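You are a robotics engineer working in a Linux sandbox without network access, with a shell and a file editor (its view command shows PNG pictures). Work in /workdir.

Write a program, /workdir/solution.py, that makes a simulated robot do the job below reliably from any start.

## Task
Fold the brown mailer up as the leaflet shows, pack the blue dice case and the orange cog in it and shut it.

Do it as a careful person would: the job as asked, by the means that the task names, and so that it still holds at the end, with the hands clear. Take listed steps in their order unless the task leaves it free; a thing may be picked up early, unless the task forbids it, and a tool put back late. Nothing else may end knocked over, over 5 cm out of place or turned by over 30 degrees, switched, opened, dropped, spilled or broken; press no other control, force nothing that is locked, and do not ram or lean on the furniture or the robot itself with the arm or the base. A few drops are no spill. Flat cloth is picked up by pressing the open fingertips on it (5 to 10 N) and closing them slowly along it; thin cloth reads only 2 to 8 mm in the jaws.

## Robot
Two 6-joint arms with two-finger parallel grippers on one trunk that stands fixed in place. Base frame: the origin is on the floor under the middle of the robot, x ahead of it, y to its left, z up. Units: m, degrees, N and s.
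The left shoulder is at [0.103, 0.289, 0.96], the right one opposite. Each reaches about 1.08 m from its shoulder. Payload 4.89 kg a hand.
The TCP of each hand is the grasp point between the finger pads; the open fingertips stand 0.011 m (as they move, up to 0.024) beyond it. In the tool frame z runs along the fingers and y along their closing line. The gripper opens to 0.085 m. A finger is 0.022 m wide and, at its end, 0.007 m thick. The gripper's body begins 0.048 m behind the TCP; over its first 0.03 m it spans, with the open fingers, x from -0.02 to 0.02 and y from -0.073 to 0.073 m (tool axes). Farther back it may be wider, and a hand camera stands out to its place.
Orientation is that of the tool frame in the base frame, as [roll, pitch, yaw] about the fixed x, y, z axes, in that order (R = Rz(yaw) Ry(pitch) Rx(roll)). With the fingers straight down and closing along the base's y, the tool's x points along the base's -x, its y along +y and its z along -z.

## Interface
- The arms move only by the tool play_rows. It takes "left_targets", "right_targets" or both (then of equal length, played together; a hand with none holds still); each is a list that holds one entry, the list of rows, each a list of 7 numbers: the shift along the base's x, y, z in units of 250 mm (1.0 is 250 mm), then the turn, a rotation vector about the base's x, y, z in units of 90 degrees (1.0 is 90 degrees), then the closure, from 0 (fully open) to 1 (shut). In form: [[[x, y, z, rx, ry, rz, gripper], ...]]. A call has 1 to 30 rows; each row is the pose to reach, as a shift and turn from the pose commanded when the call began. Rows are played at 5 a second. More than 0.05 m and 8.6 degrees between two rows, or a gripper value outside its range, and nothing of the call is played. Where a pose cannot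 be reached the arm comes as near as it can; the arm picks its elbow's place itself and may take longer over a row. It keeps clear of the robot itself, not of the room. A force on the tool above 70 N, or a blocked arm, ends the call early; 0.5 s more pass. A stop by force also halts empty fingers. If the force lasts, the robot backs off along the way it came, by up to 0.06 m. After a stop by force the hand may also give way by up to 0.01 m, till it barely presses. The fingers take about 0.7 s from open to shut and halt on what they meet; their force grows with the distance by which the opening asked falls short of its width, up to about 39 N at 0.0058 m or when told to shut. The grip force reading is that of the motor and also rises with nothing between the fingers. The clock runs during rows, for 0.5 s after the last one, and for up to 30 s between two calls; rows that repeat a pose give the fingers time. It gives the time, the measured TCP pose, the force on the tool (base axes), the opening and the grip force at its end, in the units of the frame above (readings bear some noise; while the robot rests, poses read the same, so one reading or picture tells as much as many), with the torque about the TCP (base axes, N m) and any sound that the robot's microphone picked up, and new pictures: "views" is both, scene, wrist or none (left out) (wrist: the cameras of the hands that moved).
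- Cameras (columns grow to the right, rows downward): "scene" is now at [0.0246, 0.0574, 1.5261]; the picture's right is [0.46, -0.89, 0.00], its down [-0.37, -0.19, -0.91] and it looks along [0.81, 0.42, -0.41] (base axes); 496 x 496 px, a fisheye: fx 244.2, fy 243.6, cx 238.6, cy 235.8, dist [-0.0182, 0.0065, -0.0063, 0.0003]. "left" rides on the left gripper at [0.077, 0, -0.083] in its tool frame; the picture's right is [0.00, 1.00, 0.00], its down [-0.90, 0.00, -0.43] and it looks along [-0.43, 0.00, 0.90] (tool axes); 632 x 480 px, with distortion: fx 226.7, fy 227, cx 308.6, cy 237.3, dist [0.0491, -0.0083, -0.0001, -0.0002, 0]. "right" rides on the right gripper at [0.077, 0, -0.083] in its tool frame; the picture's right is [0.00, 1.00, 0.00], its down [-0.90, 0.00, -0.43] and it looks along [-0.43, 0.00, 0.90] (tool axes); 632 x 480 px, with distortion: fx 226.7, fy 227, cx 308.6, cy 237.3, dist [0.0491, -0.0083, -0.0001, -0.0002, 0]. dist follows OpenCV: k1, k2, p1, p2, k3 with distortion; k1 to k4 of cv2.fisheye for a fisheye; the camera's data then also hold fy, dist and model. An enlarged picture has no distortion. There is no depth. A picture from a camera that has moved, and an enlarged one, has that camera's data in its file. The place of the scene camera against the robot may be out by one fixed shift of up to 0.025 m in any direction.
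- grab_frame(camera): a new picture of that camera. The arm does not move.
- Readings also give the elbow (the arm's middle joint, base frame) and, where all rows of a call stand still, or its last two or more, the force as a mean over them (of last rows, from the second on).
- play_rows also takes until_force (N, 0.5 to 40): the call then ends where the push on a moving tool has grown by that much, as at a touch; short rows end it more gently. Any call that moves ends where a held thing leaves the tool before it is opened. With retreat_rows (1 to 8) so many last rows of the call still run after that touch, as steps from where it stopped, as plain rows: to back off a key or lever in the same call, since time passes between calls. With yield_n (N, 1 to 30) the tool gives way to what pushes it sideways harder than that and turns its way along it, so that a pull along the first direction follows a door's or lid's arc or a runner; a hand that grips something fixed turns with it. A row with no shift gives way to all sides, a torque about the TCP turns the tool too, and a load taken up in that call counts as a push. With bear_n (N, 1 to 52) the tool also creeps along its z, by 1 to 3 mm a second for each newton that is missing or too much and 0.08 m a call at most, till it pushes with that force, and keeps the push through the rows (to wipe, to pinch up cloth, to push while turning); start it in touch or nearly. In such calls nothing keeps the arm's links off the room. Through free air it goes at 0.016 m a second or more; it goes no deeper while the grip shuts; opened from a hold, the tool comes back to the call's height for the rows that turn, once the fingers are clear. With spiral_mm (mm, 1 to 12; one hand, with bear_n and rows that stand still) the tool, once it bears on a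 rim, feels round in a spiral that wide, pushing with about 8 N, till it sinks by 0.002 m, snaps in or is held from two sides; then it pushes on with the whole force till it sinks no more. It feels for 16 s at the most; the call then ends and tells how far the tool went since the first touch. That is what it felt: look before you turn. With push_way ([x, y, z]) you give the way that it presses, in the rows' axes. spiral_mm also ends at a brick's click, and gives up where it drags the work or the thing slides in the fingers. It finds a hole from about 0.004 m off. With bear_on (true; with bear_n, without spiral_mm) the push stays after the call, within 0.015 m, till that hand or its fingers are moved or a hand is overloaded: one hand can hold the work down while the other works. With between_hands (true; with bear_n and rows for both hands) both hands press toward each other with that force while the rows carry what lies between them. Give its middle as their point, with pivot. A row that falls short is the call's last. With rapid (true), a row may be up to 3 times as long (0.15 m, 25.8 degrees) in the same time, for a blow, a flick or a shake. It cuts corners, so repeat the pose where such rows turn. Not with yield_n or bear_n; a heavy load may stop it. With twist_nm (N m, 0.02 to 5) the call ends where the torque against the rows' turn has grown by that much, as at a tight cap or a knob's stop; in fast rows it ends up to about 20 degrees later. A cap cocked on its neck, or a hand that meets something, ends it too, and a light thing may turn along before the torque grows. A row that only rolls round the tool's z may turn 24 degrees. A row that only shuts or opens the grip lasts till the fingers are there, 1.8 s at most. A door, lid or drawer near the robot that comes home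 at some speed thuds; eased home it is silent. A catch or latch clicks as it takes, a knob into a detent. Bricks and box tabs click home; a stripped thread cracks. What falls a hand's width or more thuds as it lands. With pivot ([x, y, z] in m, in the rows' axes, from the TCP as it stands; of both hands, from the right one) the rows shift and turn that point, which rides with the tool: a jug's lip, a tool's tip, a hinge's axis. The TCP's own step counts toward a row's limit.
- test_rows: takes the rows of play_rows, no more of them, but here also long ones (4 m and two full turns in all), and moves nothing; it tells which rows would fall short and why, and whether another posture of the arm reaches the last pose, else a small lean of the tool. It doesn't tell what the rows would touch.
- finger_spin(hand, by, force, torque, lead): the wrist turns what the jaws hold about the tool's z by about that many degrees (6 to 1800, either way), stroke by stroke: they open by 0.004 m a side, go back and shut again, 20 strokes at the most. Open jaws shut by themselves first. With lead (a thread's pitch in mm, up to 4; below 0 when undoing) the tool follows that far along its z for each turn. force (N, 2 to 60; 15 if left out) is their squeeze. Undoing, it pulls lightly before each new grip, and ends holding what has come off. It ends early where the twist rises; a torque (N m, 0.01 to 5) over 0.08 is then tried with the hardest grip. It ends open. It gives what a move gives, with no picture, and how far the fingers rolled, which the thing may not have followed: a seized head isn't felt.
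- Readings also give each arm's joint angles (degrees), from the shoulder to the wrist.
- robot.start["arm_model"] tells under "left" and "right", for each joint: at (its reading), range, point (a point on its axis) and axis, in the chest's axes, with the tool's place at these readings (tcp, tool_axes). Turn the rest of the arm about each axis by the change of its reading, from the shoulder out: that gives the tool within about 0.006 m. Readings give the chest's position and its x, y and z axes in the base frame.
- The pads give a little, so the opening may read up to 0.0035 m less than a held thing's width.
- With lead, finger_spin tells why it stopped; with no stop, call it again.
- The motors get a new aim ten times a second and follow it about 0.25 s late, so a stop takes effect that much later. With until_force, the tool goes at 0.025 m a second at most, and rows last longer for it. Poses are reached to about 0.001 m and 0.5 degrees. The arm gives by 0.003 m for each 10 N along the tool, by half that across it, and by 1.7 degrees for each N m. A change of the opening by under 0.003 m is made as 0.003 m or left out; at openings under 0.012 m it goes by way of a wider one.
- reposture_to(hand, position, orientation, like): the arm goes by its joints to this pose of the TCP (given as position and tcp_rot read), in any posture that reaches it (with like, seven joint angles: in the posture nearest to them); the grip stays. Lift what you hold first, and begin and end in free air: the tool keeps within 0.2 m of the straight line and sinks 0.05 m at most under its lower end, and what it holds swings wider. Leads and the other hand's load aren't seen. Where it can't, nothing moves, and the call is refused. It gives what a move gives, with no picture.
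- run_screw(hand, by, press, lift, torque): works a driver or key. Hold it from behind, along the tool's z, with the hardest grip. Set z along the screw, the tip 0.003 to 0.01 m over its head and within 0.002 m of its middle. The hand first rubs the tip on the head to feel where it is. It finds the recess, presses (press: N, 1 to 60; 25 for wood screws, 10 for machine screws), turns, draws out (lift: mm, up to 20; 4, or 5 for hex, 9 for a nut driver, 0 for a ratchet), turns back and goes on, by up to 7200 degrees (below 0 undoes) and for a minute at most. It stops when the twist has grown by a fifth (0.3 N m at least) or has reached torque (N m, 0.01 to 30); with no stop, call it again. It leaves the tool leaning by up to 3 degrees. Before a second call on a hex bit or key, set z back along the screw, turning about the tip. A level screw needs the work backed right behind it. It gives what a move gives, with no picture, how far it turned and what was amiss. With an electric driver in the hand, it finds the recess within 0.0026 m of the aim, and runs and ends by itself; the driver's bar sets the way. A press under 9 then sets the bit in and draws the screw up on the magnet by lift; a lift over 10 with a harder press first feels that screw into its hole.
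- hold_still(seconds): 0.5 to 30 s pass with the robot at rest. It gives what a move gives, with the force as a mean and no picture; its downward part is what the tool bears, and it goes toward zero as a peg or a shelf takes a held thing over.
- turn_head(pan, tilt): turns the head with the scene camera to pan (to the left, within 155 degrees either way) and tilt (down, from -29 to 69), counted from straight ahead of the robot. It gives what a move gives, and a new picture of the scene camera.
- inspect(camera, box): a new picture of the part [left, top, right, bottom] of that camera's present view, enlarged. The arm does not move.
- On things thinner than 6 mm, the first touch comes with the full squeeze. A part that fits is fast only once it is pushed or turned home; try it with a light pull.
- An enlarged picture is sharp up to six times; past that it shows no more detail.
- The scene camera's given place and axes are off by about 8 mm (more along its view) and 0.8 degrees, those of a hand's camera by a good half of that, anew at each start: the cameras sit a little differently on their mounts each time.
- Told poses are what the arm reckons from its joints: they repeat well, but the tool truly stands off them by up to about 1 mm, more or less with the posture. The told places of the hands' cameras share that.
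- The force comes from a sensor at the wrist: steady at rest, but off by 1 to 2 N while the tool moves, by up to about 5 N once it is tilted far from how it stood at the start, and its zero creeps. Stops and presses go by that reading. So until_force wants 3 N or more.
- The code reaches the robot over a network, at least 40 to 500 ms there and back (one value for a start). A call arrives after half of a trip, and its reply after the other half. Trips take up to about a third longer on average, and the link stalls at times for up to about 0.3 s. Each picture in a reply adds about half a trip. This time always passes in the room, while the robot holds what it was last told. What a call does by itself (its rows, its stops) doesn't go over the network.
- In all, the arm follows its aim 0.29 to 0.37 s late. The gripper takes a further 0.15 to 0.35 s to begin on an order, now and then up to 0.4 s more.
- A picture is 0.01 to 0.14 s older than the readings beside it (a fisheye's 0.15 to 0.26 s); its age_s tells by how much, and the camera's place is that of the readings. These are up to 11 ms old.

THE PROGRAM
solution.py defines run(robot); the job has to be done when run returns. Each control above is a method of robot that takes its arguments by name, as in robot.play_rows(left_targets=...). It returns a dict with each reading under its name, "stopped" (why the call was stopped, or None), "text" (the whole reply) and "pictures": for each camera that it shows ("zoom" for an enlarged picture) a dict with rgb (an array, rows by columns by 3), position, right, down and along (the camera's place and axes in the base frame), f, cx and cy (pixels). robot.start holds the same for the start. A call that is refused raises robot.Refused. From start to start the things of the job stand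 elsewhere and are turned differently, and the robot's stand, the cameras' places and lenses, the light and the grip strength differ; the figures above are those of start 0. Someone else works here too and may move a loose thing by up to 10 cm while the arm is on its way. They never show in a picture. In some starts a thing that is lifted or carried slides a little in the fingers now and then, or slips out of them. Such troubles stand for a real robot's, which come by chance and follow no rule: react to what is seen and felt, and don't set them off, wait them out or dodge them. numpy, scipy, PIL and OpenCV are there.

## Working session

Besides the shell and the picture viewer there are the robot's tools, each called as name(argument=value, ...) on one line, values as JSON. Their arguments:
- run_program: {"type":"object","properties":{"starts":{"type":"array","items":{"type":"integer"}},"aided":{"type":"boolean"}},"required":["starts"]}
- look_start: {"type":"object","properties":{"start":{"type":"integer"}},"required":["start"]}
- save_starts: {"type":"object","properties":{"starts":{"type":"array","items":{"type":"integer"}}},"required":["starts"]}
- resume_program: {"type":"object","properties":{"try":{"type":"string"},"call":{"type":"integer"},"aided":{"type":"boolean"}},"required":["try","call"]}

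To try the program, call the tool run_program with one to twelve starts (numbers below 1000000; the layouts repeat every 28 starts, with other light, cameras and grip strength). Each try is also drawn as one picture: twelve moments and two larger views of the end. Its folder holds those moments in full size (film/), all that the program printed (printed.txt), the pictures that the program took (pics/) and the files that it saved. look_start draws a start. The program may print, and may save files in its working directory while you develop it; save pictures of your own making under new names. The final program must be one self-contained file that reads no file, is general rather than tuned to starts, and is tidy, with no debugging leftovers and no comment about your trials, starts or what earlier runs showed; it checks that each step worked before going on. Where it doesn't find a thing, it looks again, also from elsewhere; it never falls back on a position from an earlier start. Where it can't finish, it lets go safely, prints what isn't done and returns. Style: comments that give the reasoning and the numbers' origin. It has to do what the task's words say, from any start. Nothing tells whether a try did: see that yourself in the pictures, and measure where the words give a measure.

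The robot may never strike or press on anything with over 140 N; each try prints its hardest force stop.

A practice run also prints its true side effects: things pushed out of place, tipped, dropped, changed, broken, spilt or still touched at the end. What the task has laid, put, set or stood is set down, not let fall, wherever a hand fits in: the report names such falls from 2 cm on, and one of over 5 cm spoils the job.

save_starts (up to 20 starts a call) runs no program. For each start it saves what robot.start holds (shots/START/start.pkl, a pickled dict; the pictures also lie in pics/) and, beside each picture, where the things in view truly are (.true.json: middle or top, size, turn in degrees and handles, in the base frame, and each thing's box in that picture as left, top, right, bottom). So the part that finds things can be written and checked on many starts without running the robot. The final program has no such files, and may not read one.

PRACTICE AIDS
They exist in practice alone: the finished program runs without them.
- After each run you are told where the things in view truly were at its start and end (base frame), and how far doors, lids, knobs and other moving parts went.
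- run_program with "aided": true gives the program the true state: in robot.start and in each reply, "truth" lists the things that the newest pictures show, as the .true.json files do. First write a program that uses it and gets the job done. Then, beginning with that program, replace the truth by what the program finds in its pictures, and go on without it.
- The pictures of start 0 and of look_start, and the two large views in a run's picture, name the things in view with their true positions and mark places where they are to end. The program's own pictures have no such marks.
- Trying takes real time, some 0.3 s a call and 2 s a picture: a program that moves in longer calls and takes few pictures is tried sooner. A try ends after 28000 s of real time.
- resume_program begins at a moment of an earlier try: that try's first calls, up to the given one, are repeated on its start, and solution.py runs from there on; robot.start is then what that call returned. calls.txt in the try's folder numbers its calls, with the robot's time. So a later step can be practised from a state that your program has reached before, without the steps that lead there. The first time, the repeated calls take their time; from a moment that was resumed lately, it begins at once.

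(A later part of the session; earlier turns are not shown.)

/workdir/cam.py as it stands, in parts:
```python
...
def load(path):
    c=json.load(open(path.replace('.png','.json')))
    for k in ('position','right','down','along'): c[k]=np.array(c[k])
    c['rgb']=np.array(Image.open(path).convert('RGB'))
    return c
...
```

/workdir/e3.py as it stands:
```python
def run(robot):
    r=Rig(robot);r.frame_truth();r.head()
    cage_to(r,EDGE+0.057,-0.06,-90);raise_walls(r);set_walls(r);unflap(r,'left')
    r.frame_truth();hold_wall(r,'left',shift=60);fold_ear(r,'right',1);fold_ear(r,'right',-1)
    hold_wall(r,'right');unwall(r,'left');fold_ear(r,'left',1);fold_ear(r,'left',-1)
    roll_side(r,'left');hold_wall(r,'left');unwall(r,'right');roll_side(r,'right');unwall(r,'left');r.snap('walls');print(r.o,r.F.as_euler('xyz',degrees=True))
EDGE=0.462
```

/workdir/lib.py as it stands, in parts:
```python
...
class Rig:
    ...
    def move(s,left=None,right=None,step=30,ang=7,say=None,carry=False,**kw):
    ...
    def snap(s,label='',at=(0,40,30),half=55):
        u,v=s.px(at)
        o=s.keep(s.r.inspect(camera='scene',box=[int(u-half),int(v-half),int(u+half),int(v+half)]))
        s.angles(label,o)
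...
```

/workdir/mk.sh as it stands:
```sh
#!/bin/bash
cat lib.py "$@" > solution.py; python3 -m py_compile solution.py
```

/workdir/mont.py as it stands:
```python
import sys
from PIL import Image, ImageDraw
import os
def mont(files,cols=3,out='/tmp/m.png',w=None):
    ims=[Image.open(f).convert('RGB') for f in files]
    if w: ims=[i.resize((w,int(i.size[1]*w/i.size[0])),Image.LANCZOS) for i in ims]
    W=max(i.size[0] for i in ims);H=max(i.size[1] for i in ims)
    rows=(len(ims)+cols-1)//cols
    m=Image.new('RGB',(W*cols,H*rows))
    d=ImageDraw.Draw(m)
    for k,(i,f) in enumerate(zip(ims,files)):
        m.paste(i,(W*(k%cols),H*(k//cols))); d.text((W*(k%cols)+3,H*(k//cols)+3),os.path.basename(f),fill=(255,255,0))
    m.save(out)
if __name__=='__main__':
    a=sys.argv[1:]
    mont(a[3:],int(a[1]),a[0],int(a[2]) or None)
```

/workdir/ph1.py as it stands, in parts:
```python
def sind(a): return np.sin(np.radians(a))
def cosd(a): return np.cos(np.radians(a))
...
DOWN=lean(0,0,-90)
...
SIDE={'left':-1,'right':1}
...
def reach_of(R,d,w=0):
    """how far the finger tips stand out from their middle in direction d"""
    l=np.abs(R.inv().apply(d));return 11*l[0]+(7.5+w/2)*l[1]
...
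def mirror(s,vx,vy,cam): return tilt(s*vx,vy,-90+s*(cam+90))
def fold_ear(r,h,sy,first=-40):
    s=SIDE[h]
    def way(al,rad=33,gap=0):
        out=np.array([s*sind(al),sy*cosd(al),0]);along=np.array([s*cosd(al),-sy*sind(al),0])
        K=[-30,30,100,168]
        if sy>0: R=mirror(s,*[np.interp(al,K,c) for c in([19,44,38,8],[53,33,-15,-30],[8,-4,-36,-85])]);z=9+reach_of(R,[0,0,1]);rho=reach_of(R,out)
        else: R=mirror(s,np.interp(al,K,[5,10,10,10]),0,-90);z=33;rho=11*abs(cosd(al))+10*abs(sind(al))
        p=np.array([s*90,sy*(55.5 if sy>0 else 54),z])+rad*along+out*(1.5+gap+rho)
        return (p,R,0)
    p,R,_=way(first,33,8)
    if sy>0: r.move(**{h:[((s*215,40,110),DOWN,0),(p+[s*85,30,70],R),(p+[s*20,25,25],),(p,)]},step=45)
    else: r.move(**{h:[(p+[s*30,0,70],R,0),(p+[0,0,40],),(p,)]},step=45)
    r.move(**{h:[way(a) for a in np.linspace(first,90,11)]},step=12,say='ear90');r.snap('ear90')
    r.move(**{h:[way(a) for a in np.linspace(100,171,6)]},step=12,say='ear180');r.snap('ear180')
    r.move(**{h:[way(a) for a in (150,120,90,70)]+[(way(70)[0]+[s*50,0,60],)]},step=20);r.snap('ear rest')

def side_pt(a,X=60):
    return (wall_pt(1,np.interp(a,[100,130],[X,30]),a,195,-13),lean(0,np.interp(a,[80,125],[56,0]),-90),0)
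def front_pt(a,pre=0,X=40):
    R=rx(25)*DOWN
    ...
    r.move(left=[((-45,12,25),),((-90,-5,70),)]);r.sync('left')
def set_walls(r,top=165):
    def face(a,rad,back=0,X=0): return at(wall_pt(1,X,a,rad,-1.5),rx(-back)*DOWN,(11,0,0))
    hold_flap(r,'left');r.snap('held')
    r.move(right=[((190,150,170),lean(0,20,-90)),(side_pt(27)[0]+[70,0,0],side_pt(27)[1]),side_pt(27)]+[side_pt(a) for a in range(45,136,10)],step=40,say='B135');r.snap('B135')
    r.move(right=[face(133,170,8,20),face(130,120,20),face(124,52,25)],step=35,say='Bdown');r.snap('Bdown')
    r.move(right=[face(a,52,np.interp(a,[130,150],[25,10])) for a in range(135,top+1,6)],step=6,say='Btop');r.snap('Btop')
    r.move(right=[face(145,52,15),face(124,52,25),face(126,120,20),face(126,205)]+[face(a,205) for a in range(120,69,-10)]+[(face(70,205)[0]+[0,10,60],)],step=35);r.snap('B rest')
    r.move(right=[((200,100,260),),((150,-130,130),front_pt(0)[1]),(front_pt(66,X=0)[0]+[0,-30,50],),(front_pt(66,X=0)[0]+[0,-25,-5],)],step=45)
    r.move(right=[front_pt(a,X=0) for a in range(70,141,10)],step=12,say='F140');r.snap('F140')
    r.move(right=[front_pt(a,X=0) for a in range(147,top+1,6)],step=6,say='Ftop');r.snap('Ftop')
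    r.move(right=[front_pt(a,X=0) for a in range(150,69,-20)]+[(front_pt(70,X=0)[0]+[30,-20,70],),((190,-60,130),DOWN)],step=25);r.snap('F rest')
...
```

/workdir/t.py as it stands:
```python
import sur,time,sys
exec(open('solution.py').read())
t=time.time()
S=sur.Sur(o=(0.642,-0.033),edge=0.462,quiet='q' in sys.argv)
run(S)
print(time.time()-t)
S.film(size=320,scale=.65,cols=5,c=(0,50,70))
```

```bash
cd /workdir; python3 - <<'E'
s=open('ph1.py').read()
a=s.index('def fold_ear');b=s.index('def side_pt')
s=s[:a]+'''def fold_ear(r,h,sy,first=-40):
    s=SIDE[h]
    def way(al,rad=33,gap=0):
        out=np.array([s*sind(al),sy*cosd(al),0]);along=np.array([s*cosd(al),-sy*sind(al),0])
        K=[0,40,100,168]
        if sy>0: R=mirror(s,*[np.interp(al,K,c) for c in([54,52,38,8],[10,5,-15,-30],[-90,-90,-60,-85])]);z=9+reach_of(R,[0,0,1]);rho=reach_of(R,out)
        else: R=mirror(s,np.interp(al,K,[5,10,10,10]),0,-90);z=33;rho=11*abs(cosd(al))+10*abs(sind(al))
        p=np.array([s*90,sy*(55.5 if sy>0 else 54),z])+rad*along+out*(1.5+gap+rho)
        return (p,R,0)
    if sy>0:
        p,R,_=way(0);p=p+[0,48,0];first=0
        r.move(**{h:[((s*215,40,110),DOWN,0),(p+[s*60,0,45],R),(p+[s*30,0,5],),(p,)]},step=45)
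    else:
        p,R,_=way(first,33,8)
        r.move(**{h:[(p+[s*30,0,70],R,0),(p+[0,0,40],),(p,)]},step=45)
    r.move(**{h:[way(a) for a in np.linspace(first,90,11)]},step=12,say='ear90');r.snap('ear90')
    r.move(**{h:[way(a) for a in np.linspace(100,171,6)]},step=12,say='ear180');r.snap('ear180')
    r.move(**{h:[way(a) for a in (150,120,90,70)]+[(way(70)[0]+[s*50,0,60],)]},step=20);r.snap('ear rest')
'''+s[b:]
open('ph1.py','w').write(s)
E
./mk.sh ph1.py e3.py; python3 t.py | cut -c1-210 | sed 's/np.float64//' | grep -v '^ *~ *$' | awk 'NR>5' > /tmp/o.txt; grep -n 'blk\|unreach\|stretch\|singul\|!' /tmp/o.txt; sed -n '50,64p;76,90p' /tmp/o.txt;  tail -3 /tmp/o.txt
```

```text
114:   ! ['heard: click, click']
120:   ! ['the force on the tool changed by as much as was asked']
146:      ~ FW/l.pad+:22 FW/l.pad-:21 LBE/LWT:7 RBE/RIW:5 RBE/ROW:3 RBE/RWT:8 RFE/RIW:7 RFE/ROW:4 RIW/r.pad+:20 RLW/r.base:2 RLW/r.blk:14 ROW/r.pad-:7 floor/l.pad+:36
147:   ! ['heard: click, click']
150:      ~ FW/l.pad+:24 FW/l.pad-:20 LBE/LWT:6 RBE/ROW:1 RBE/RWT:7 RFE/ROW:1 RIW/r.pad+:5 RLW/r.blk:11 floor/l.pad+:35
153:   ! ['the force on the tool changed by as much as was asked']
      ~ LIW/l.pad+:10 LIW/l.pad-:10
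      ~ FW/l.pad+:19 FW/l.pad-:19
      ~ FW/l.pad+:19 FW/l.pad-:20
      ~ FW/l.pad+:32 FW/l.pad-:23 floor/l.pad+:36
holdw t=75.7 | l tip [-38.0, -54.1, 5.2] F [0.3, -1.1, 22.2] w 2.8
      ~ FW/l.pad+:31 FW/l.pad-:23 floor/l.pad+:39
      ~ FW/l.pad+:26 FW/l.pad-:32 RBE/ROW:39 RBE/r.fin+:30 RBE/r.pad+:44 RBE/r.pad-:8 RLW/r.cpl+:15 TF/l.base:1 floor/l.pad+:35
ear90 t=82.5 | r tip [103.1, 24.7, 19.3] F [9.2, 5.3, 5.5] w -0.4
  # ear90 BW=93 FW=90 LBE=-40 LFE=-37 L=5 RBE=70 RFE=-37 RLW=52 [([-4.0, -7.0, 2.0], (-92.4), 0.1)]
      ~ FW/l.pad+:28 FW/l.pad-:31 RBE/ROW:16 RBE/floor:20 RBE/r.fin+:27 RBE/r.pad+:25 RLW/r.cpl+:5 RLW/r.palm:3 floor/l.pad+:34
ear180 t=85.2 | r tip [59.9, 38.4, 15.3] F [1.9, -2.0, 1.1] w -0.1
  # ear180 BW=80 FW=90 LBE=-40 LFE=-37 RBE=164 RFE=-37 RLW=62 [([-7.0, -1.0, 2.0], (-88.4), 0.1)]
      ~ FW/l.pad+:28 FW/l.pad-:23 RBE/r.pad+:2 floor/l.pad+:30
  # ear rest BW=84 FW=90 LBE=-40 LFE=-37 RBE=88 RFE=-37 RLW=62 [([-7.0, -2.0, 2.0], (-88.7), 0.1)]
      ~ FW/l.pad+:25 FW/l.pad-:22 floor/l.pad+:24
holdw t=104.0 | r tip [38.1, -55.0, 7.3] F [0.3, -5.6, 21.0] w 2.9
      ~ FW/l.pad+:23 FW/l.pad-:20 FW/r.pad+:23 FW/r.pad-:26 floor/l.pad+:23 floor/r.pad-:21
      ~ FW/r.pad+:20 FW/r.pad-:19 floor/r.pad-:17
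      ~ FW/r.pad+:24 FW/r.pad-:31 LBE/l.fin-:3 LBE/l.pad+:3 LBE/l.pad-:5 LLW/l.cpl-:7 RBE/floor:5 floor/r.pad-:26
ear90 t=115.7 | l tip [-101.2, 22.9, 17.7] F [-3.7, 0.8, 0.4] w -0.2
  # ear90 BW=92 FW=90 LBE=98 LFE=-37 LLW=11 RBE=88 RFE=88 RLW=62 [([-5.0, -1.0, 2.0], (-89.5), 0.1)]
      ~ FW/r.pad+:23 FW/r.pad-:30 LBE/l.pad-:4 RBE/floor:0 floor/r.pad-:24
ear180 t=118.4 | l tip [-59.5, 38.6, 15.6] F [-0.9, -1.6, 0.9] w -0.0
  # ear180 BW=75 FW=90 LBE=167 LFE=-37 LLW=11 RBE=88 RFE=88 RLW=62 [([-4.0, -1.0, 2.0], (-89.9), 0.1)]
      ~ FW/r.pad+:23 FW/r.pad-:29 LBE/l.pad-:2 floor/r.pad-:25
  # ear rest BW=84 FW=90 LBE=90 LFE=-37 LLW=11 RBE=88 RFE=88 RLW=62 [([-5.0, -2.0, 2.0], (-89.4), 0.1)]
      ~ FW/r.pad+:23 FW/r.pad-:23 floor/r.pad-:24
      ~ FW/r.pad+:22 FW/r.pad-:24 LFE/l.fin-:4 LFE/l.pad+:2 LFE/l.pad-:6 floor/r.pad-:22
ear90 t=126.7 | l tip [-103.0, -21.3, 33.0] F [-3.8, -0.7, 0.1] w -0.3
  # ear90 BW=84 FW=90 LBE=90 LFE=102 LLW=11 RBE=88 RFE=88 RLW=62 [([-4.0, 0.0, 2.0], (-90.5), 0.1)]
  # walls BW=84 FW=83 LBE=90 LFE=91 LIW=92 LLW=11 LOW=90 LWT=88 RBE=90 RFE=90 RIW=92 RLW=77 ROW=90 RWT=88 [([-5.0, 4.0, 2.0], (-89.6), 0.0)]
[579.4585103 -58.2295563 740.       ] [  0.    0.  -89.2]
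52.15702509880066
```

```bash
cd /workdir; python3 - <<'E'
s=open('ph1.py').read()
s=s.replace("K=[0,40,100,168]","K=[-30,30,100,168]").replace("([54,52,38,8],[10,5,-15,-30],[-90,-90,-60,-85])","([40,44,38,8],[28,24,-15,-30],[8,-4,-36,-85])")
s=s.replace("""        p,R,_=way(0);p=p+[0,48,0];first=0
        r.move(**{h:[((s*215,40,110),DOWN,0),(p+[s*60,0,45],R),(p+[s*30,0,5],),(p,)]},step=45)""","""        first=-20;p,R,_=way(first,33,20)
        r.move(**{h:[((s*215,40,110),DOWN,0),(p+[s*70,10,55],R),(p+[s*30,10,10],),(p,)]},step=45)""")
s=s.replace("def set_walls(r,top=165)","def set_walls(r,top=159)")
open('ph1.py','w').write(s)
E
./mk.sh ph1.py e3.py; python3 t.py | cut -c1-210 | sed 's/np.float64//' | grep -v '^ *~ *$' | awk 'NR>5' > /tmp/o.txt; grep -n 'blk\|unreach\|stretch\|singul\|!' /tmp/o.txt; sed -n '36,64p;76,90p' /tmp/o.txt;  tail -3 /tmp/o.txt
```

```text
116:   ! ['heard: click, click']
122:   ! ['the force on the tool changed by as much as was asked']
149:   ! ['heard: click, click']
155:   ! ['the force on the tool changed by as much as was asked']
      ~ BW/r.pad+:18 BW/r.pad-:17 LBE/LOW:22 LBE/floor:222 LIW/l.pad+:17 LIW/l.pad-:17 RBE/ROW:22 RBE/floor:222
Btop t=51.9 | r tip [-0.0, 22.3, 31.5] F [-0.0, 14.5, 30.9] w -0.0
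  # Btop BW=143 FW=60 LBE=-20 LWT=-1 RBE=-20 [([-1.0, -2.0, 1.0], (-90.0), 0.0)]
      ~ BW/r.pad+:14 BW/r.pad-:14 L/r.pad+:5 L/r.pad-:2 LBE/LOW:5 LBE/floor:179 LIW/l.pad+:18 LIW/l.pad-:18 RBE/ROW:5 RBE/floor:179 TF/r.pad+:1
  # B rest BW=74 FW=60 LBE=-5 RBE=-5 [([-1.0, -3.0, 2.0], (-90.3), 0.0)]
      ~ LIW/l.pad+:18 LIW/l.pad-:18
      ~ FW/r.pad+:8 FW/r.pad-:4 LFE/LOW:14 LFE/floor:32 LIW/l.pad+:18 LIW/l.pad-:21 RFE/ROW:14 RFE/floor:32
F140 t=63.0 | r tip [0.4, -29.6, 33.1] F [1.1, -7.7, 7.6] w -0.0
  # F140 BW=74 FW=135 LBE=-5 LFE=-4 LIW=1 LWT=-1 RBE=-5 RFE=-4 [([-1.0, 0.0, 2.0], (-89.3), 0.1)]
      ~ FW/r.pad+:19 FW/r.pad-:16 LFE/LOW:22 LFE/floor:207 LIW/l.pad+:18 LIW/l.pad-:18 RFE/ROW:22 RFE/floor:207
Ftop t=64.3 | r tip [0.3, -24.5, 27.2] F [0.9, -17.9, 28.5] w -0.0
  # Ftop BW=74 FW=144 LBE=-5 LFE=-17 LIW=1 LWT=-1 RBE=-5 RFE=-17 [([-1.0, 0.0, 1.0], (-89.3), 0.0)]
      ~ FW/r.pad+:17 FW/r.pad-:14 LFE/LOW:8 LFE/floor:183 LIW/l.pad+:18 LIW/l.pad-:19 RFE/ROW:8 RFE/floor:183
  # F rest BW=74 FW=76 LBE=-5 LFE=-4 RBE=-5 RFE=-4 [([-1.0, 1.0, 2.0], (-89.2), 0.0)]
      ~ LIW/l.pad+:10 LIW/l.pad-:10
      ~ FW/l.spr-:0
      ~ FW/l.fol-:1 FW/l.pad+:19 FW/l.pad-:19
      ~ FW/l.pad+:20 FW/l.pad-:20
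      ~ FW/l.pad+:32 FW/l.pad-:22 floor/l.pad+:44
holdw t=75.3 | l tip [-38.1, -54.5, 5.2] F [0.2, -0.8, 21.9] w 2.8
      ~ FW/l.pad+:30 FW/l.pad-:23 floor/l.pad+:40
      ~ FW/l.pad+:28 FW/l.pad-:23 RBE/ROW:4 RBE/r.fin+:3 RBE/r.pad+:6 floor/l.pad+:32
ear90 t=83.1 | r tip [103.0, 23.0, 17.6] F [2.9, 1.2, 1.2] w -0.1
  # ear90 BW=92 FW=90 LBE=-5 LFE=-4 RBE=88 RFE=-4 [([0.0, -1.0, 2.0], (-89.9), 0.1)]
      ~ FW/l.pad+:30 FW/l.pad-:24 RBE/r.pad+:4 floor/l.pad+:43
ear180 t=85.8 | r tip [59.6, 38.6, 15.6] F [1.0, -1.4, 1.4] w -0.0
  # ear180 BW=67 FW=90 LBE=-5 LFE=-4 RBE=162 RFE=-4 [([-1.0, -0.0, 2.0], (-89.2), 0.1)]
      ~ FW/l.pad+:30 FW/l.pad-:24 RBE/r.pad+:3 floor/l.pad+:40
  # ear rest BW=74 FW=90 LBE=-5 LFE=-4 RBE=87 RFE=-4 [([-0.0, -1.0, 2.0], (-89.6), 0.1)]
      ~ FW/l.pad+:21 FW/l.pad-:21 FW/r.pad+:21 FW/r.pad-:18 floor/l.pad+:23
holdw t=105.6 | r tip [38.0, -55.1, 8.2] F [0.1, -3.4, 21.7] w 2.9
      ~ FW/l.pad+:20 FW/l.pad-:20 FW/r.pad+:20 FW/r.pad-:18 floor/l.pad+:22
      ~ FW/r.pad+:22 FW/r.pad-:30 floor/r.pad-:19
      ~ FW/r.pad+:20 FW/r.pad-:26 floor/r.pad-:18
      ~ FW/r.pad+:24 FW/r.pad-:31 LBE/l.fin-:3 LBE/l.pad-:4 RBE/ROW:0 RBE/floor:1 floor/r.pad-:24
ear90 t=118.8 | l tip [-102.9, 22.8, 17.7] F [-2.6, 0.8, 1.3] w -0.1
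  # ear90 BW=90 FW=90 LBE=89 LFE=-4 RBE=87 RFE=89 [([-1.0, -1.0, 2.0], (-89.2), 0.1)]
      ~ FW/r.pad+:23 FW/r.pad-:32 LBE/l.pad-:4 floor/r.pad-:21
ear180 t=121.5 | l tip [-59.4, 38.6, 15.8] F [-1.3, -2.0, 3.4] w -0.0
  # ear180 BW=68 FW=90 LBE=162 LFE=-4 RBE=87 RFE=89 [([0.0, -0.0, 2.0], (-89.8), 0.1)]
      ~ FW/r.pad+:22 FW/r.pad-:32 LBE/l.pad-:4 floor/r.pad-:22
  # ear rest BW=74 FW=90 LBE=87 LFE=-4 RBE=87 RFE=89 [([-0.0, -0.0, 2.0], (-89.4), 0.1)]
      ~ FW/r.pad+:22 FW/r.pad-:34 floor/r.pad-:22
      ~ FW/r.pad+:22 FW/r.pad-:30 LFE/l.fin-:5 LFE/l.pad+:1 LFE/l.pad-:3 floor/r.pad-:20
  # walls BW=79 FW=79 LBE=90 LFE=90 LIW=92 LOW=90 LWT=88 RBE=90 RFE=90 RIW=92 ROW=90 RWT=88 [([0.0, 4.0, 2.0], (-89.6), 0.0)]
[579.56964893 -58.25261692 740.        ] [  0.    0.  -89.2]
54.06341862678528
```

```bash
cd /workdir; sed -i 's/def set_walls(r,top=159)/def set_walls(r,top=165)/' ph1.py; ./mk.sh ph1.py e3.py
```

```text
(no output)
```

run_program(starts=[5], aided=true)

```text
start 5: the program ran to its end; ended at 263 s after 127 calls; force stops 0; side effects: none; picture: runs/017_start5/film.png
truly, at the start (base frame, m): brown mailer middle [0.642, -0.033, 0.741], turned -90.0 degrees; blue dice case middle [0.807, -0.295, 0.749], turned -178.0 degrees; brown mailer inside top [0.646, -0.033, 0.743], turned -90.0 degrees; orange cog middle [0.825, 0.233, 0.748], turned 151.0 degrees; brown mailer right inner wall middle [0.641, -0.227, 0.741], turned to 0.0 degrees (shut 90.0, open 0.0); brown mailer right wall top middle [0.641, -0.193, 0.741], turned to 0.0 degrees (shut 90.0, open 0.0); brown mailer right back ear middle [0.726, -0.147, 0.741], turned to 0.0 degrees (shut 90.0, open 0.0); brown mailer right outer wall middle [0.641, -0.158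, 0.741], turned to -0.0 degrees (shut 90.0, open 0.0); brown mailer right lid wing middle [0.811, -0.138, 0.741], turned to 0.0 degrees (shut 90.0, open 0.0); brown mailer right front ear middle [0.557, -0.146, 0.741], turned to -0.0 degrees (shut 90.0, open 0.0); brown mailer left inner wall middle [0.642, 0.161, 0.741], turned to 0.0 degrees (shut 90.0, open 0.0); brown mailer left wall top middle [0.642, 0.127, 0.741], turned to 0.0 degrees (shut 90.0, open 0.0); brown mailer left outer wall middle [0.642, 0.092, 0.741], turned to -0.0 degrees (shut 90.0, open 0.0); brown mailer left front ear middle [0.558, 0.081, 0.741], turned to -0.0 degrees (shut 90.0, open 0.0); brown mailer left back ear middle [0.726, 0.081, 0.741], turned to 0.0 degrees (shut 90.0, open 0.0); brown mailer back wall middle [0.727, -0.033, 0.741], turned to -0.0 degrees (shut 90.0, open 0.0)
truly, at the end (base frame, m): brown mailer middle [0.583, -0.058, 0.741], turned -90.0 degrees; blue dice case middle [0.807, -0.295, 0.749], turned -178.0 degrees; brown mailer inside top [0.587, -0.058, 0.743], turned -90.0 degrees; orange cog middle [0.825, 0.233, 0.748], turned 151.0 degrees; brown mailer left inner wall middle [0.584, 0.087, 0.819], turned to 31.0 degrees (shut 90.0, open 0.0); brown mailer right inner wall middle [0.583, -0.167, 0.815], turned to 64.2 degrees (shut 90.0, open 0.0); brown mailer right wall top middle [0.583, -0.192, 0.793], turned to 30.3 degrees (shut 90.0, open 0.0); brown mailer left wall top middle [0.584, 0.086, 0.785], turned to 18.4 degrees (shut 90.0, open 0.0); brown mailer right front ear middle [0.548, -0.148, 0.775], turned to 88.5 degrees (shut 90.0, open 0.0); brown mailer right outer wall middle [0.583, -0.171, 0.766], turned to 50.3 degrees (shut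 90.0, open 0.0); brown mailer left front ear middle [0.548, 0.032, 0.775], turned to 90.6 degrees (shut 90.0, open 0.0); brown mailer left outer wall middle [0.584, 0.06, 0.762], turned to 40.5 degrees (shut 90.0, open 0.0); brown mailer right lid wing middle [0.687, -0.163, 0.846], turned to 0.0 degrees (shut 90.0, open 0.0); brown mailer right back ear middle [0.629, -0.15, 0.779], turned to 83.9 degrees (shut 90.0, open 0.0); brown mailer left back ear middle [0.629, 0.035, 0.779], turned to 83.1 degrees (shut 90.0, open 0.0); brown mailer left lid wing middle [0.687, 0.048, 0.846], turned to 0.0 degrees (shut 90.0, open 0.0)
truly, parts that move: brown mailer right inner wall turns from 90 (shut) to 0 (open) degrees: 0 at the start, 0 to 115.3 on the way, 64.2 at the end; brown mailer right wall top turns from 90 (shut) to 0 (open) degrees: 0 at the start, 0 to 53.2 on the way, 30.3 at the end; brown mailer right back ear turns from 90 (shut) to 0 (open) degrees: 0 at the start, -14.3 to 159.6 on the way, 83.9 at the end; brown mailer right outer wall turns from 90 (shut) to 0 (open) degrees: -0 at the start, -0.2 to 90.4 on the way, 50.3 at the end; brown mailer right lid wing turns from 90 (shut) to 0 (open) degrees: 0 at the start, 0 to 0 on the way, 0 at the end; brown mailer right front ear turns from 90 (shut) to 0 (open) degrees: -0 at the start, -20.8 to 169.3 on the way, 88.5 at the end; brown mailer left inner wall turns from 90 (shut) to 0 (open) degrees: 0 at the start, 0 to 115.1 on the way, 31 at the end; brown mailer left wall top turns from 90 (shut) to 0 (open) degrees: 0 at the start, -0.5 to 50.9 on the way, 18.4 at the end
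n row 16 (left hand): the held thing left the tool; the commanded pose is now the measured one']
T150 t=196.6 | l tip [-78.2, -9.9, 25.6] F [0.4, 1.2, 3.5] w 36.0
  # T150 BW=65 FW=90 LBE=89 LFE=91 LIW=98 LOW=88 LWT=50 RBE=84 RFE=88 [([0.0, 1.0, 1.0], -87.0, 0)]
lock t=201.3 | l tip [-86.3, -10.1, 16.0] F [12.3, -1.2, 7.0] w 28.0
  # lock BW=65 FW=90 LBE=89 LFE=91 LIW=115 LOW=90 LWT=46 RBE=84 RFE=88 [([-3.0, 1.0, 1.0], -87.0, 0)]
  # free BW=65 FW=90 LBE=83 LFE=91 LIW=64 LOW=46 LWT=44 RBE=84 RFE=88 [([-4.0, 1.0, 1.0], -86.0, 0)]
seat t=207.3 | l tip [-90.2, -9.4, 66.4] F [-4.9, -2.6, 19.4] w 12.3
  # seated BW=65 FW=93 LBE=83 LFE=91 LIW=4 LOW=51 LWT=2 RBE=84 RFE=88 ROW=5 [([-8.0, -4.0, 13.0], -81.0, 7)]
holdw t=218.7 | l tip [-38.1, -53.6, 9.4] F [-2.3, -2.8, 23.2] w 3.2
lifted t=230.3 | l tip [-37.7, -54.0, 38.5] F [-0.0, 1.3, 0.5] w 2.8
  # lifted BW=65 FW=74 LBE=83 LFE=91 LIW=39 LOW=39 LWT=23 RBE=84 RFE=88 ROW=0 [([-2.0, -3.0, 16.0], -87.0, 15)]
under t=232.2 | r tip [219.9, -33.7, 10.5] F [23.4, 2.1, -2.6] w 0.0
lowered t=234.1 | l tip [-37.5, -52.6, 8.8] F [-5.9, -0.9, 19.1] w 3.2 | r tip [209.4, -35.5, 14.1] F [2.5, 0.5, -4.1] w 0.0
holdw t=236.3 | l tip [-37.5, -52.6, 8.8] F [-4.3, -3.8, 23.3] w 3.2
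  # lowered BW=65 FW=88 LBE=83 LFE=91 LIW=32 LOW=51 LWT=20 RBE=84 RFE=88 RIW=6 ROW=11 RWT=7 [([-2.0, 1.0, 1.0], -87.0, 0)]
S98 t=240.4 | r tip [86.4, -9.2, 117.2] F [2.7, -0.3, -1.3] w 0.0
  # S98 FW=88 LBE=83 LFE=91 LIW=32 LOW=51 LWT=19 RBE=90 RFE=90 RIW=8 ROW=90 RWT=9 [([-2.0, 1.0, 1.0], -87.0, 0)]
T150 t=244.8 | r tip [77.1, -9.1, 28.3] F [-2.1, 0.8, 6.3] w 36.0
  # T150 BW=64 FW=88 LBE=83 LFE=91 LIW=32 LOW=51 LWT=19 RBE=90 RFE=89 RIW=95 ROW=89 RWT=52 [([-2.0, 1.0, 1.0], -87.0, 0)]
lock t=249.9 | r tip [86.1, -9.0, 15.9] F [-15.5, -0.7, 5.1] w 25.5
  # lock BW=65 FW=87 LBE=83 LFE=91 LIW=34 LOW=49 LWT=20 RBE=89 RFE=90 RIW=115 ROW=90 RWT=48 [([1.0, 1.0, 1.0], -88.0, 0)]
  # free FW=88 LBE=83 LFE=91 LIW=35 LOW=48 LWT=20 RBE=84 RFE=89 RIW=79 ROW=50 RWT=36 [([3.0, -0.0, 1.0], -89.0, 0)]
   ! ['stopped in row 5 (right hand): the force on the tool changed by as much as was asked; the commanded pose now l']
seat t=256.4 | r tip [88.8, -9.0, 70.3] F [-0.1, -1.0, 1.8] w 0.0
  # seated BW=65 FW=88 LBE=83 LFE=91 LIW=36 LOW=48 LWT=20 RBE=84 RFE=89 RIW=64 ROW=51 RWT=30 [([3.0, -0.0, 1.0], -89.0, 0)]
  # walls LBE=83 LFE=91 LIW=31 LOW=40 LWT=18 RBE=84 RFE=88 RIW=64 ROW=50 RWT=30 [([3.0, 1.0, 1.0], -90.0, 0)]
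[581.91777209 -54.85984263 740.        ] [  0.   0. -87.]
```

```bash
cd /workdir; head -64 runs/017_start5/printed.txt | tail -61 | cut -c1-170; cd runs/017_start5/pics; ls *zoom.png | tr '\n' ' '; python3 /workdir/mont.py /tmp/m.png 4 380 $(ls *zoom.png | sed -n '2p;3p;4p;9p;11p;12p;16p;17p;18p;30p;31p;32p')
```

```text
seesaw t=15.2 | l tip [-18.5, -111.1, -7.9] F [0.6, 1.4, 3.1] w 0.0
  # seesaw FW=-3 [([-0.0, -2.0, 15.0], -90.0, 13)]
under t=17.2 | r tip [60.4, 244.7, 31.7] F [0.5, 0.4, -2.4] w 0.0
let go t=19.1 | l tip [-17.6, -111.4, 10.7] F [0.4, 0.8, 0.7] w 0.0
hold t=24.8 | l tip [-45.0, 12.8, 2.7] F [-1.3, -1.0, 28.8] w 0.0
  # held BW=11 L=8 [([-0.0, -2.0, 2.0], -89.0, 0)]
B80 t=27.6 | r tip [60.7, 100.6, 191.8] F [1.1, 1.7, -3.6] w 0.0
  # B80 BW=72 L=11 TF=2 [([-0.0, -2.0, 1.0], -89.0, 0)]
  # B rel BW=30 L=1 [([-0.0, -2.0, 1.0], -89.0, 0)]
F30 t=38.2 | r tip [40.9, -108.2, 6.0] F [2.5, -1.7, -4.7] w 0.0
  # F30 BW=30 FW=31 L=1 [([-0.0, -1.0, 1.0], -88.0, 0)]
F120 t=41.2 | r tip [40.5, -41.0, 42.0] F [0.4, -2.7, -0.6] w 0.0
  # F120 BW=30 FW=118 L=1 [([-0.0, -1.0, 1.0], -88.0, 0)]
hold t=53.7 | l tip [-179.0, 0.4, 3.1] F [3.0, -3.4, 32.2] w 76.6
  # held BW=30 FW=60 [([-1.0, -2.0, 2.0], -88.0, 0)]
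B135 t=63.5 | r tip [30.0, -74.8, 147.9] F [1.2, 1.1, 0.0] w 0.0
  # B135 BW=128 FW=59 LBE=-1 LIW=0 LWT=-0 L=7 TF=1 [([-1.0, -2.0, 2.0], -88.0, 0)]
Bdown t=66.1 | r tip [-0.2, 36.7, 40.6] F [-0.5, 0.1, 2.2] w 0.0
  # Bdown BW=121 FW=59 LBE=-1 LIW=0 TF=1 [([-1.0, -2.0, 2.0], -88.0, 0)]
Btop t=68.8 | r tip [0.1, 22.3, 29.1] F [4.0, 11.8, 31.7] w 0.0
  # Btop BW=145 FW=59 LBE=-14 RBE=-14 [([-1.0, -3.0, 1.0], -88.0, 0)]
  # B rest BW=77 FW=59 LBE=-6 L=1 RBE=-6 TF=1 [([-1.0, -3.0, 2.0], -88.0, 0)]
F140 t=81.7 | r tip [-0.2, -27.8, 31.4] F [-1.2, -5.6, 2.6] w 0.0
  # F140 BW=76 FW=138 LBE=-6 LFE=-3 L=1 RBE=-6 RFE=-3 [([-1.0, -1.0, 1.0], -88.0, 0)]
Ftop t=84.0 | r tip [-0.7, -17.5, 24.6] F [3.4, -12.2, 29.0] w 0.0
  # Ftop BW=75 FW=148 LBE=-6 LFE=-21 L=1 RBE=-6 RFE=-21 [([-1.0, 4.0, 1.0], -87.0, 0)]
  # F rest BW=75 LBE=-6 LFE=-8 RFE=-8 [([-1.0, 4.0, 2.0], -87.0, 0)]
   ! ['stopped in row 3 (left hand): the held thing left the tool; the commanded pose is now the measured one']
holdw t=100.2 | l tip [-38.2, -53.2, 8.3] F [-3.1, -4.8, 23.2] w 2.8
ear90 t=109.9 | r tip [103.2, 22.3, 17.1] F [2.6, 0.6, -2.1] w 0.0
  # ear90 BW=90 FW=90 LBE=-6 LFE=-8 RBE=83 RFE=-8 [([-1.0, 0.0, 2.0], -87.0, 0)]
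ear180 t=113.3 | r tip [59.9, 39.0, 15.5] F [2.2, -0.2, -2.8] w 0.0
  # ear180 BW=64 FW=90 LFE=-8 RBE=160 RFE=-8 [([-1.0, 0.0, 2.0], -87.0, 0)]
  # ear rest BW=64 FW=90 LBE=-6 LFE=-8 RBE=84 RFE=-8 [([-1.0, 0.0, 2.0], -87.0, 0)]
ear90 t=124.5 | r tip [102.5, -21.6, 33.2] F [2.6, -0.5, -1.5] w 0.0
  # ear90 BW=64 FW=90 LBE=-6 LFE=-8 RBE=84 RFE=88 [([-1.0, 0.0, 2.0], -87.0, 0)]
ear180 t=126.9 | r tip [60.9, -35.4, 33.0] F [1.6, 0.6, -1.2] w 0.0
  # ear180 BW=64 FW=90 LBE=-6 LFE=-8 RBE=84 RFE=169 [([-1.0, 0.0, 2.0], -87.0, 0)]
  # ear rest BW=64 FW=90 LBE=-6 LFE=-8 RBE=84 RFE=89 [([-1.0, 0.0, 2.0], -87.0, 0)]
holdw t=139.2 | r tip [39.1, -54.0, 9.3] F [2.9, -5.7, 23.0] w 3.2
ear90 t=154.5 | l tip [-102.6, 21.7, 17.2] F [-0.6, 1.1, 1.9] w 0.0
  # ear90 BW=91 FW=90 LBE=87 LFE=-8 RBE=84 RFE=89 [([-1.0, 0.0, 2.0], -87.0, 0)]
ear180 t=157.9 | l tip [-59.4, 38.4, 15.3] F [-1.9, 0.6, 0.4] w 0.0
  # ear180 BW=65 FW=90 LBE=158 LFE=-8 RBE=84 RFE=89 [([-1.0, 0.0, 1.0], -87.0, 0)]
  # ear rest BW=65 FW=90 LBE=83 LFE=-8 RBE=84 RFE=89 [([-1.0, 0.0, 1.0], -87.0, 0)]
ear90 t=169.1 | l tip [-101.4, -21.4, 32.5] F [-1.3, 0.2, -0.4] w 0.0
  # ear90 BW=65 FW=90 LBE=83 LFE=92 RBE=84 RFE=89 [([0.0, 1.0, 2.0], -87.0, 0)]
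ear180 t=171.5 | l tip [-60.2, -34.8, 32.6] F [-2.0, 3.3, 0.9] w 0.0
  # ear180 BW=65 FW=90 LBE=83 LFE=172 RBE=84 RFE=89 [([0.0, 1.0, 2.0], -87.0, 0)]
  # ear rest BW=65 FW=90 LBE=83 LFE=91 RBE=84 RFE=89 [([0.0, 1.0, 2.0], -87.0, 0)]
lifted t=178.9 | r tip [38.0, -54.2, 36.7] F [0.8, -0.0, -2.2] w 2.8
  # lifted BW=65 FW=75 LBE=83 LFE=91 RBE=84 RFE=89 [([-2.0, -2.0, 16.0], -87.0, 15)]
under t=180.7 | l tip [-211.5, -36.2, 8.0] F [0.2, 1.1, 0.4] w 0.0
lowered t=182.6 | l tip [-209.6, -36.0, 13.9] F [0.3, 0.6, 0.8] w 0.0 | r tip [38.1, -53.7, 8.4] F [2.3, -5.4, 21.6] w 3.2
holdw t=184.9 | r tip [38.1, -53.7, 8.3] F [2.4, -5.6, 21.7] w 3.2
  # lowered BW=65 FW=90 LBE=83 LFE=91 LIW=7 LOW=11 LWT=7 RBE=84 RFE=88 [([0.0, 1.0, 2.0], -87.0, 0)]
S98 t=189.8 | l tip [-86.3, -10.0, 116.0] F [-0.9, -0.1, 1.0] w 0.0
  # S98 BW=65 FW=90 LBE=90 LFE=91 LIW=9 LOW=90 LWT=10 RBE=84 RFE=88 [([0.0, 1.0, 1.0], -87.0, 0)]
   ! ['stopped in row 16 (left hand): the held thing left the tool; the commanded pose is now the measured one']
T150 t=196.6 | l tip [-78.2, -9.9, 25.6] F [0.4, 1.2, 3.5] w 36.0
  # T150 BW=65 FW=90 LBE=89 LFE=91 LIW=98 LOW=88 LWT=50 RBE=84 RFE=88 [([0.0, 1.0, 1.0], -87.0, 0)]
007_zoom.png 011_zoom.png 018_zoom.png 021_zoom.png 024_zoom.png 026_zoom.png 029_zoom.png 036_zoom.png 040_zoom.png 042_zoom.png 045_zoom.png 048_zoom.png 052_zoom.png 054_zoom.png 057_zoom.png 069_zoom.png 072_zoom.png 074_zoom.png 078_zoom.png 080_zoom.png 083_zoom.png 093_zoom.png 096_zoom.png 098_zoom.png 102_zoom.png 104_zoom.png 106_zoom.png 110_zoom.png 114_zoom.png 117_zoom.png 120_zoom.png 123_zoom.png 125_zoom.png 128_zoom.png 137_zoom.png 141_zoom.png 144_zoom.png 146_zoom.png 148_zoom.png 151_zoom.png 154_zoom.png 156_zoom.png 
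```

View /tmp/m.png

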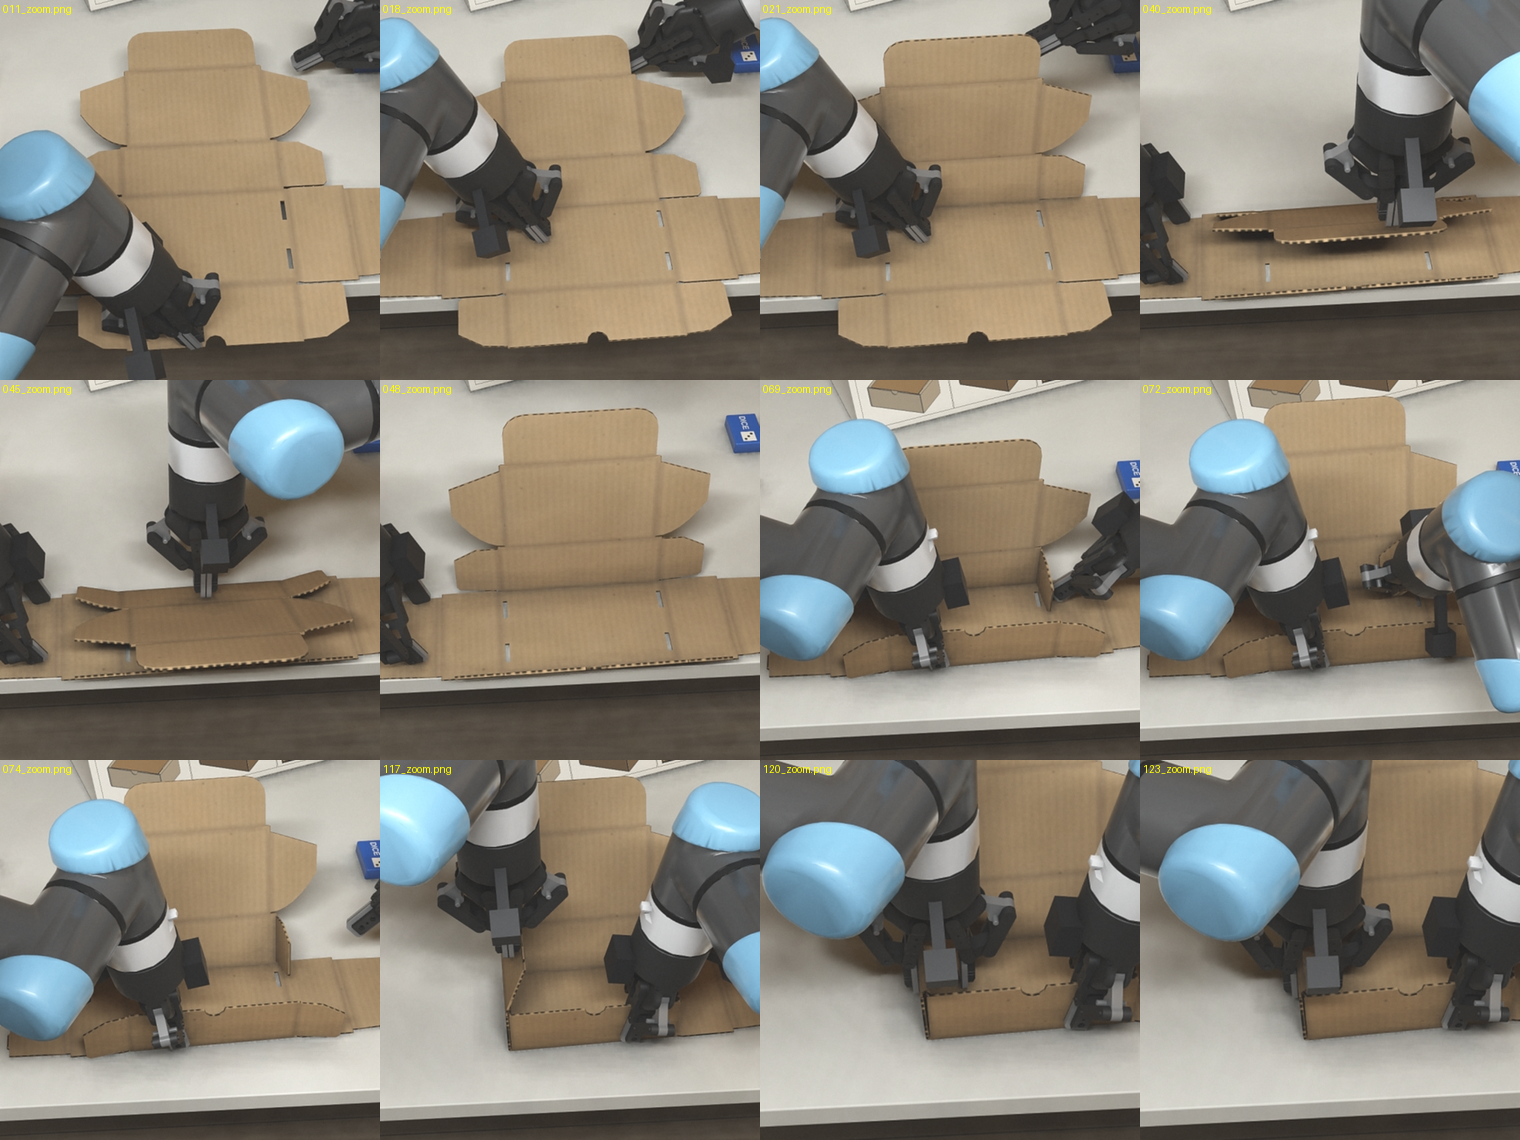

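```bash
cd /workdir
python3 - <<'E'
import json,glob
for f in glob.glob('shots/5/pics/*scene.true.json'):
    for t in json.load(open(f)) if isinstance(json.load(open(f)),list) else json.load(open(f)).get('things'):
        if 'ear' in t['name'] or 'cog' in t['name'] or 'dice' in t['name']: print(t)
E
sed -n '76,92p' runs/017_start5/calls.txt; grep -n "ear rest\|lifted" runs/017_start5/printed.txt | cut -c1-60
```

```text
{'name': 'blue dice case', 'centre': [0.807, -0.295, 0.749], 'size': [0.058, 0.04, 0.018], 'yaw': -178.0, 'tilt': 0, 'foot_top_z': [0.74, 0.758], 'box': [325, 302, 338, 315]}
{'name': 'orange cog', 'centre': [0.825, 0.233, 0.748], 'size': [0.051, 0.051, 0.017], 'yaw': 151.0, 'tilt': 0, 'foot_top_z': [0.74, 0.757], 'box': [209, 295, 221, 305]}
{'name': 'brown mailer right back ear', 'centre': [0.726, -0.147, 0.741], 'handles': [[0.722, -0.165, 0.741]], 'moves': 'turns', 'axis': [-1.0, 0.0, 0.0], 'pivot': [0.728, -0.123, 0.741], 'now': 0.0, 'shut_open': [90.0, 0.0], 'box': [294, 316, 308, 328]}
{'name': 'brown mailer right front ear', 'centre': [0.557, -0.146, 0.741], 'handles': [[0.561, -0.164, 0.741]], 'moves': 'turns', 'axis': [-1.0, 0.0, 0.0], 'pivot': [0.555, -0.122, 0.741], 'now': -0.0, 'shut_open': [90.0, 0.0], 'box': [295, 348, 311, 363]}
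{'name': 'brown mailer left front ear', 'centre': [0.558, 0.081, 0.741], 'handles': [[0.562, 0.099, 0.741]], 'moves': 'turns', 'axis': [1.0, 0.0, 0.0], 'pivot': [0.556, 0.057, 0.741], 'now': -0.0, 'shut_open': [90.0, 0.0], 'box': [234, 346, 248, 359]}
{'name': 'brown mailer left back ear', 'centre': [0.726, 0.081, 0.741], 'handles': [[0.722, 0.099, 0.741]], 'moves': 'turns', 'axis': [1.0, 0.0, 0.0], 'pivot': [0.728, 0.057, 0.741], 'now': 0.0, 'shut_open': [90.0, 0.0], 'box': [239, 314, 253, 325]}
76 162.2 s play_rows
77 162.4 s inspect
78 166.0 s play_rows
79 169.1 s play_rows
80 169.3 s inspect
81 171.5 s play_rows
82 171.8 s inspect
83 174.4 s play_rows
84 174.6 s inspect
85 177.0 s play_rows
86 178.9 s play_rows
87 179.1 s inspect
88 180.7 s play_rows
89 182.6 s play_rows
90 184.9 s play_rows
91 185.1 s inspect
92 189.8 s play_rows
37:  # ear rest BW=64 FW=90 LBE=-6 LFE=-8 RBE=84 RFE=-8 [([-
42:  # ear rest BW=64 FW=90 LBE=-6 LFE=-8 RBE=84 RFE=89 [([-
48:  # ear rest BW=65 FW=90 LBE=83 LFE=-8 RBE=84 RFE=89 [([-
53:  # ear rest BW=65 FW=90 LBE=83 LFE=91 RBE=84 RFE=89 [([0
54:lifted t=178.9 | r tip [38.0, -54.2, 36.7] F [0.8, -0.0, 
55:  # lifted BW=65 FW=75 LBE=83 LFE=91 RBE=84 RFE=89 [([-2.
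71:lifted t=230.3 | l tip [-37.7, -54.0, 38.5] F [-0.0, 1.3,
72:  # lifted BW=65 FW=74 LBE=83 LFE=91 LIW=39 LOW=39 LWT=23
```

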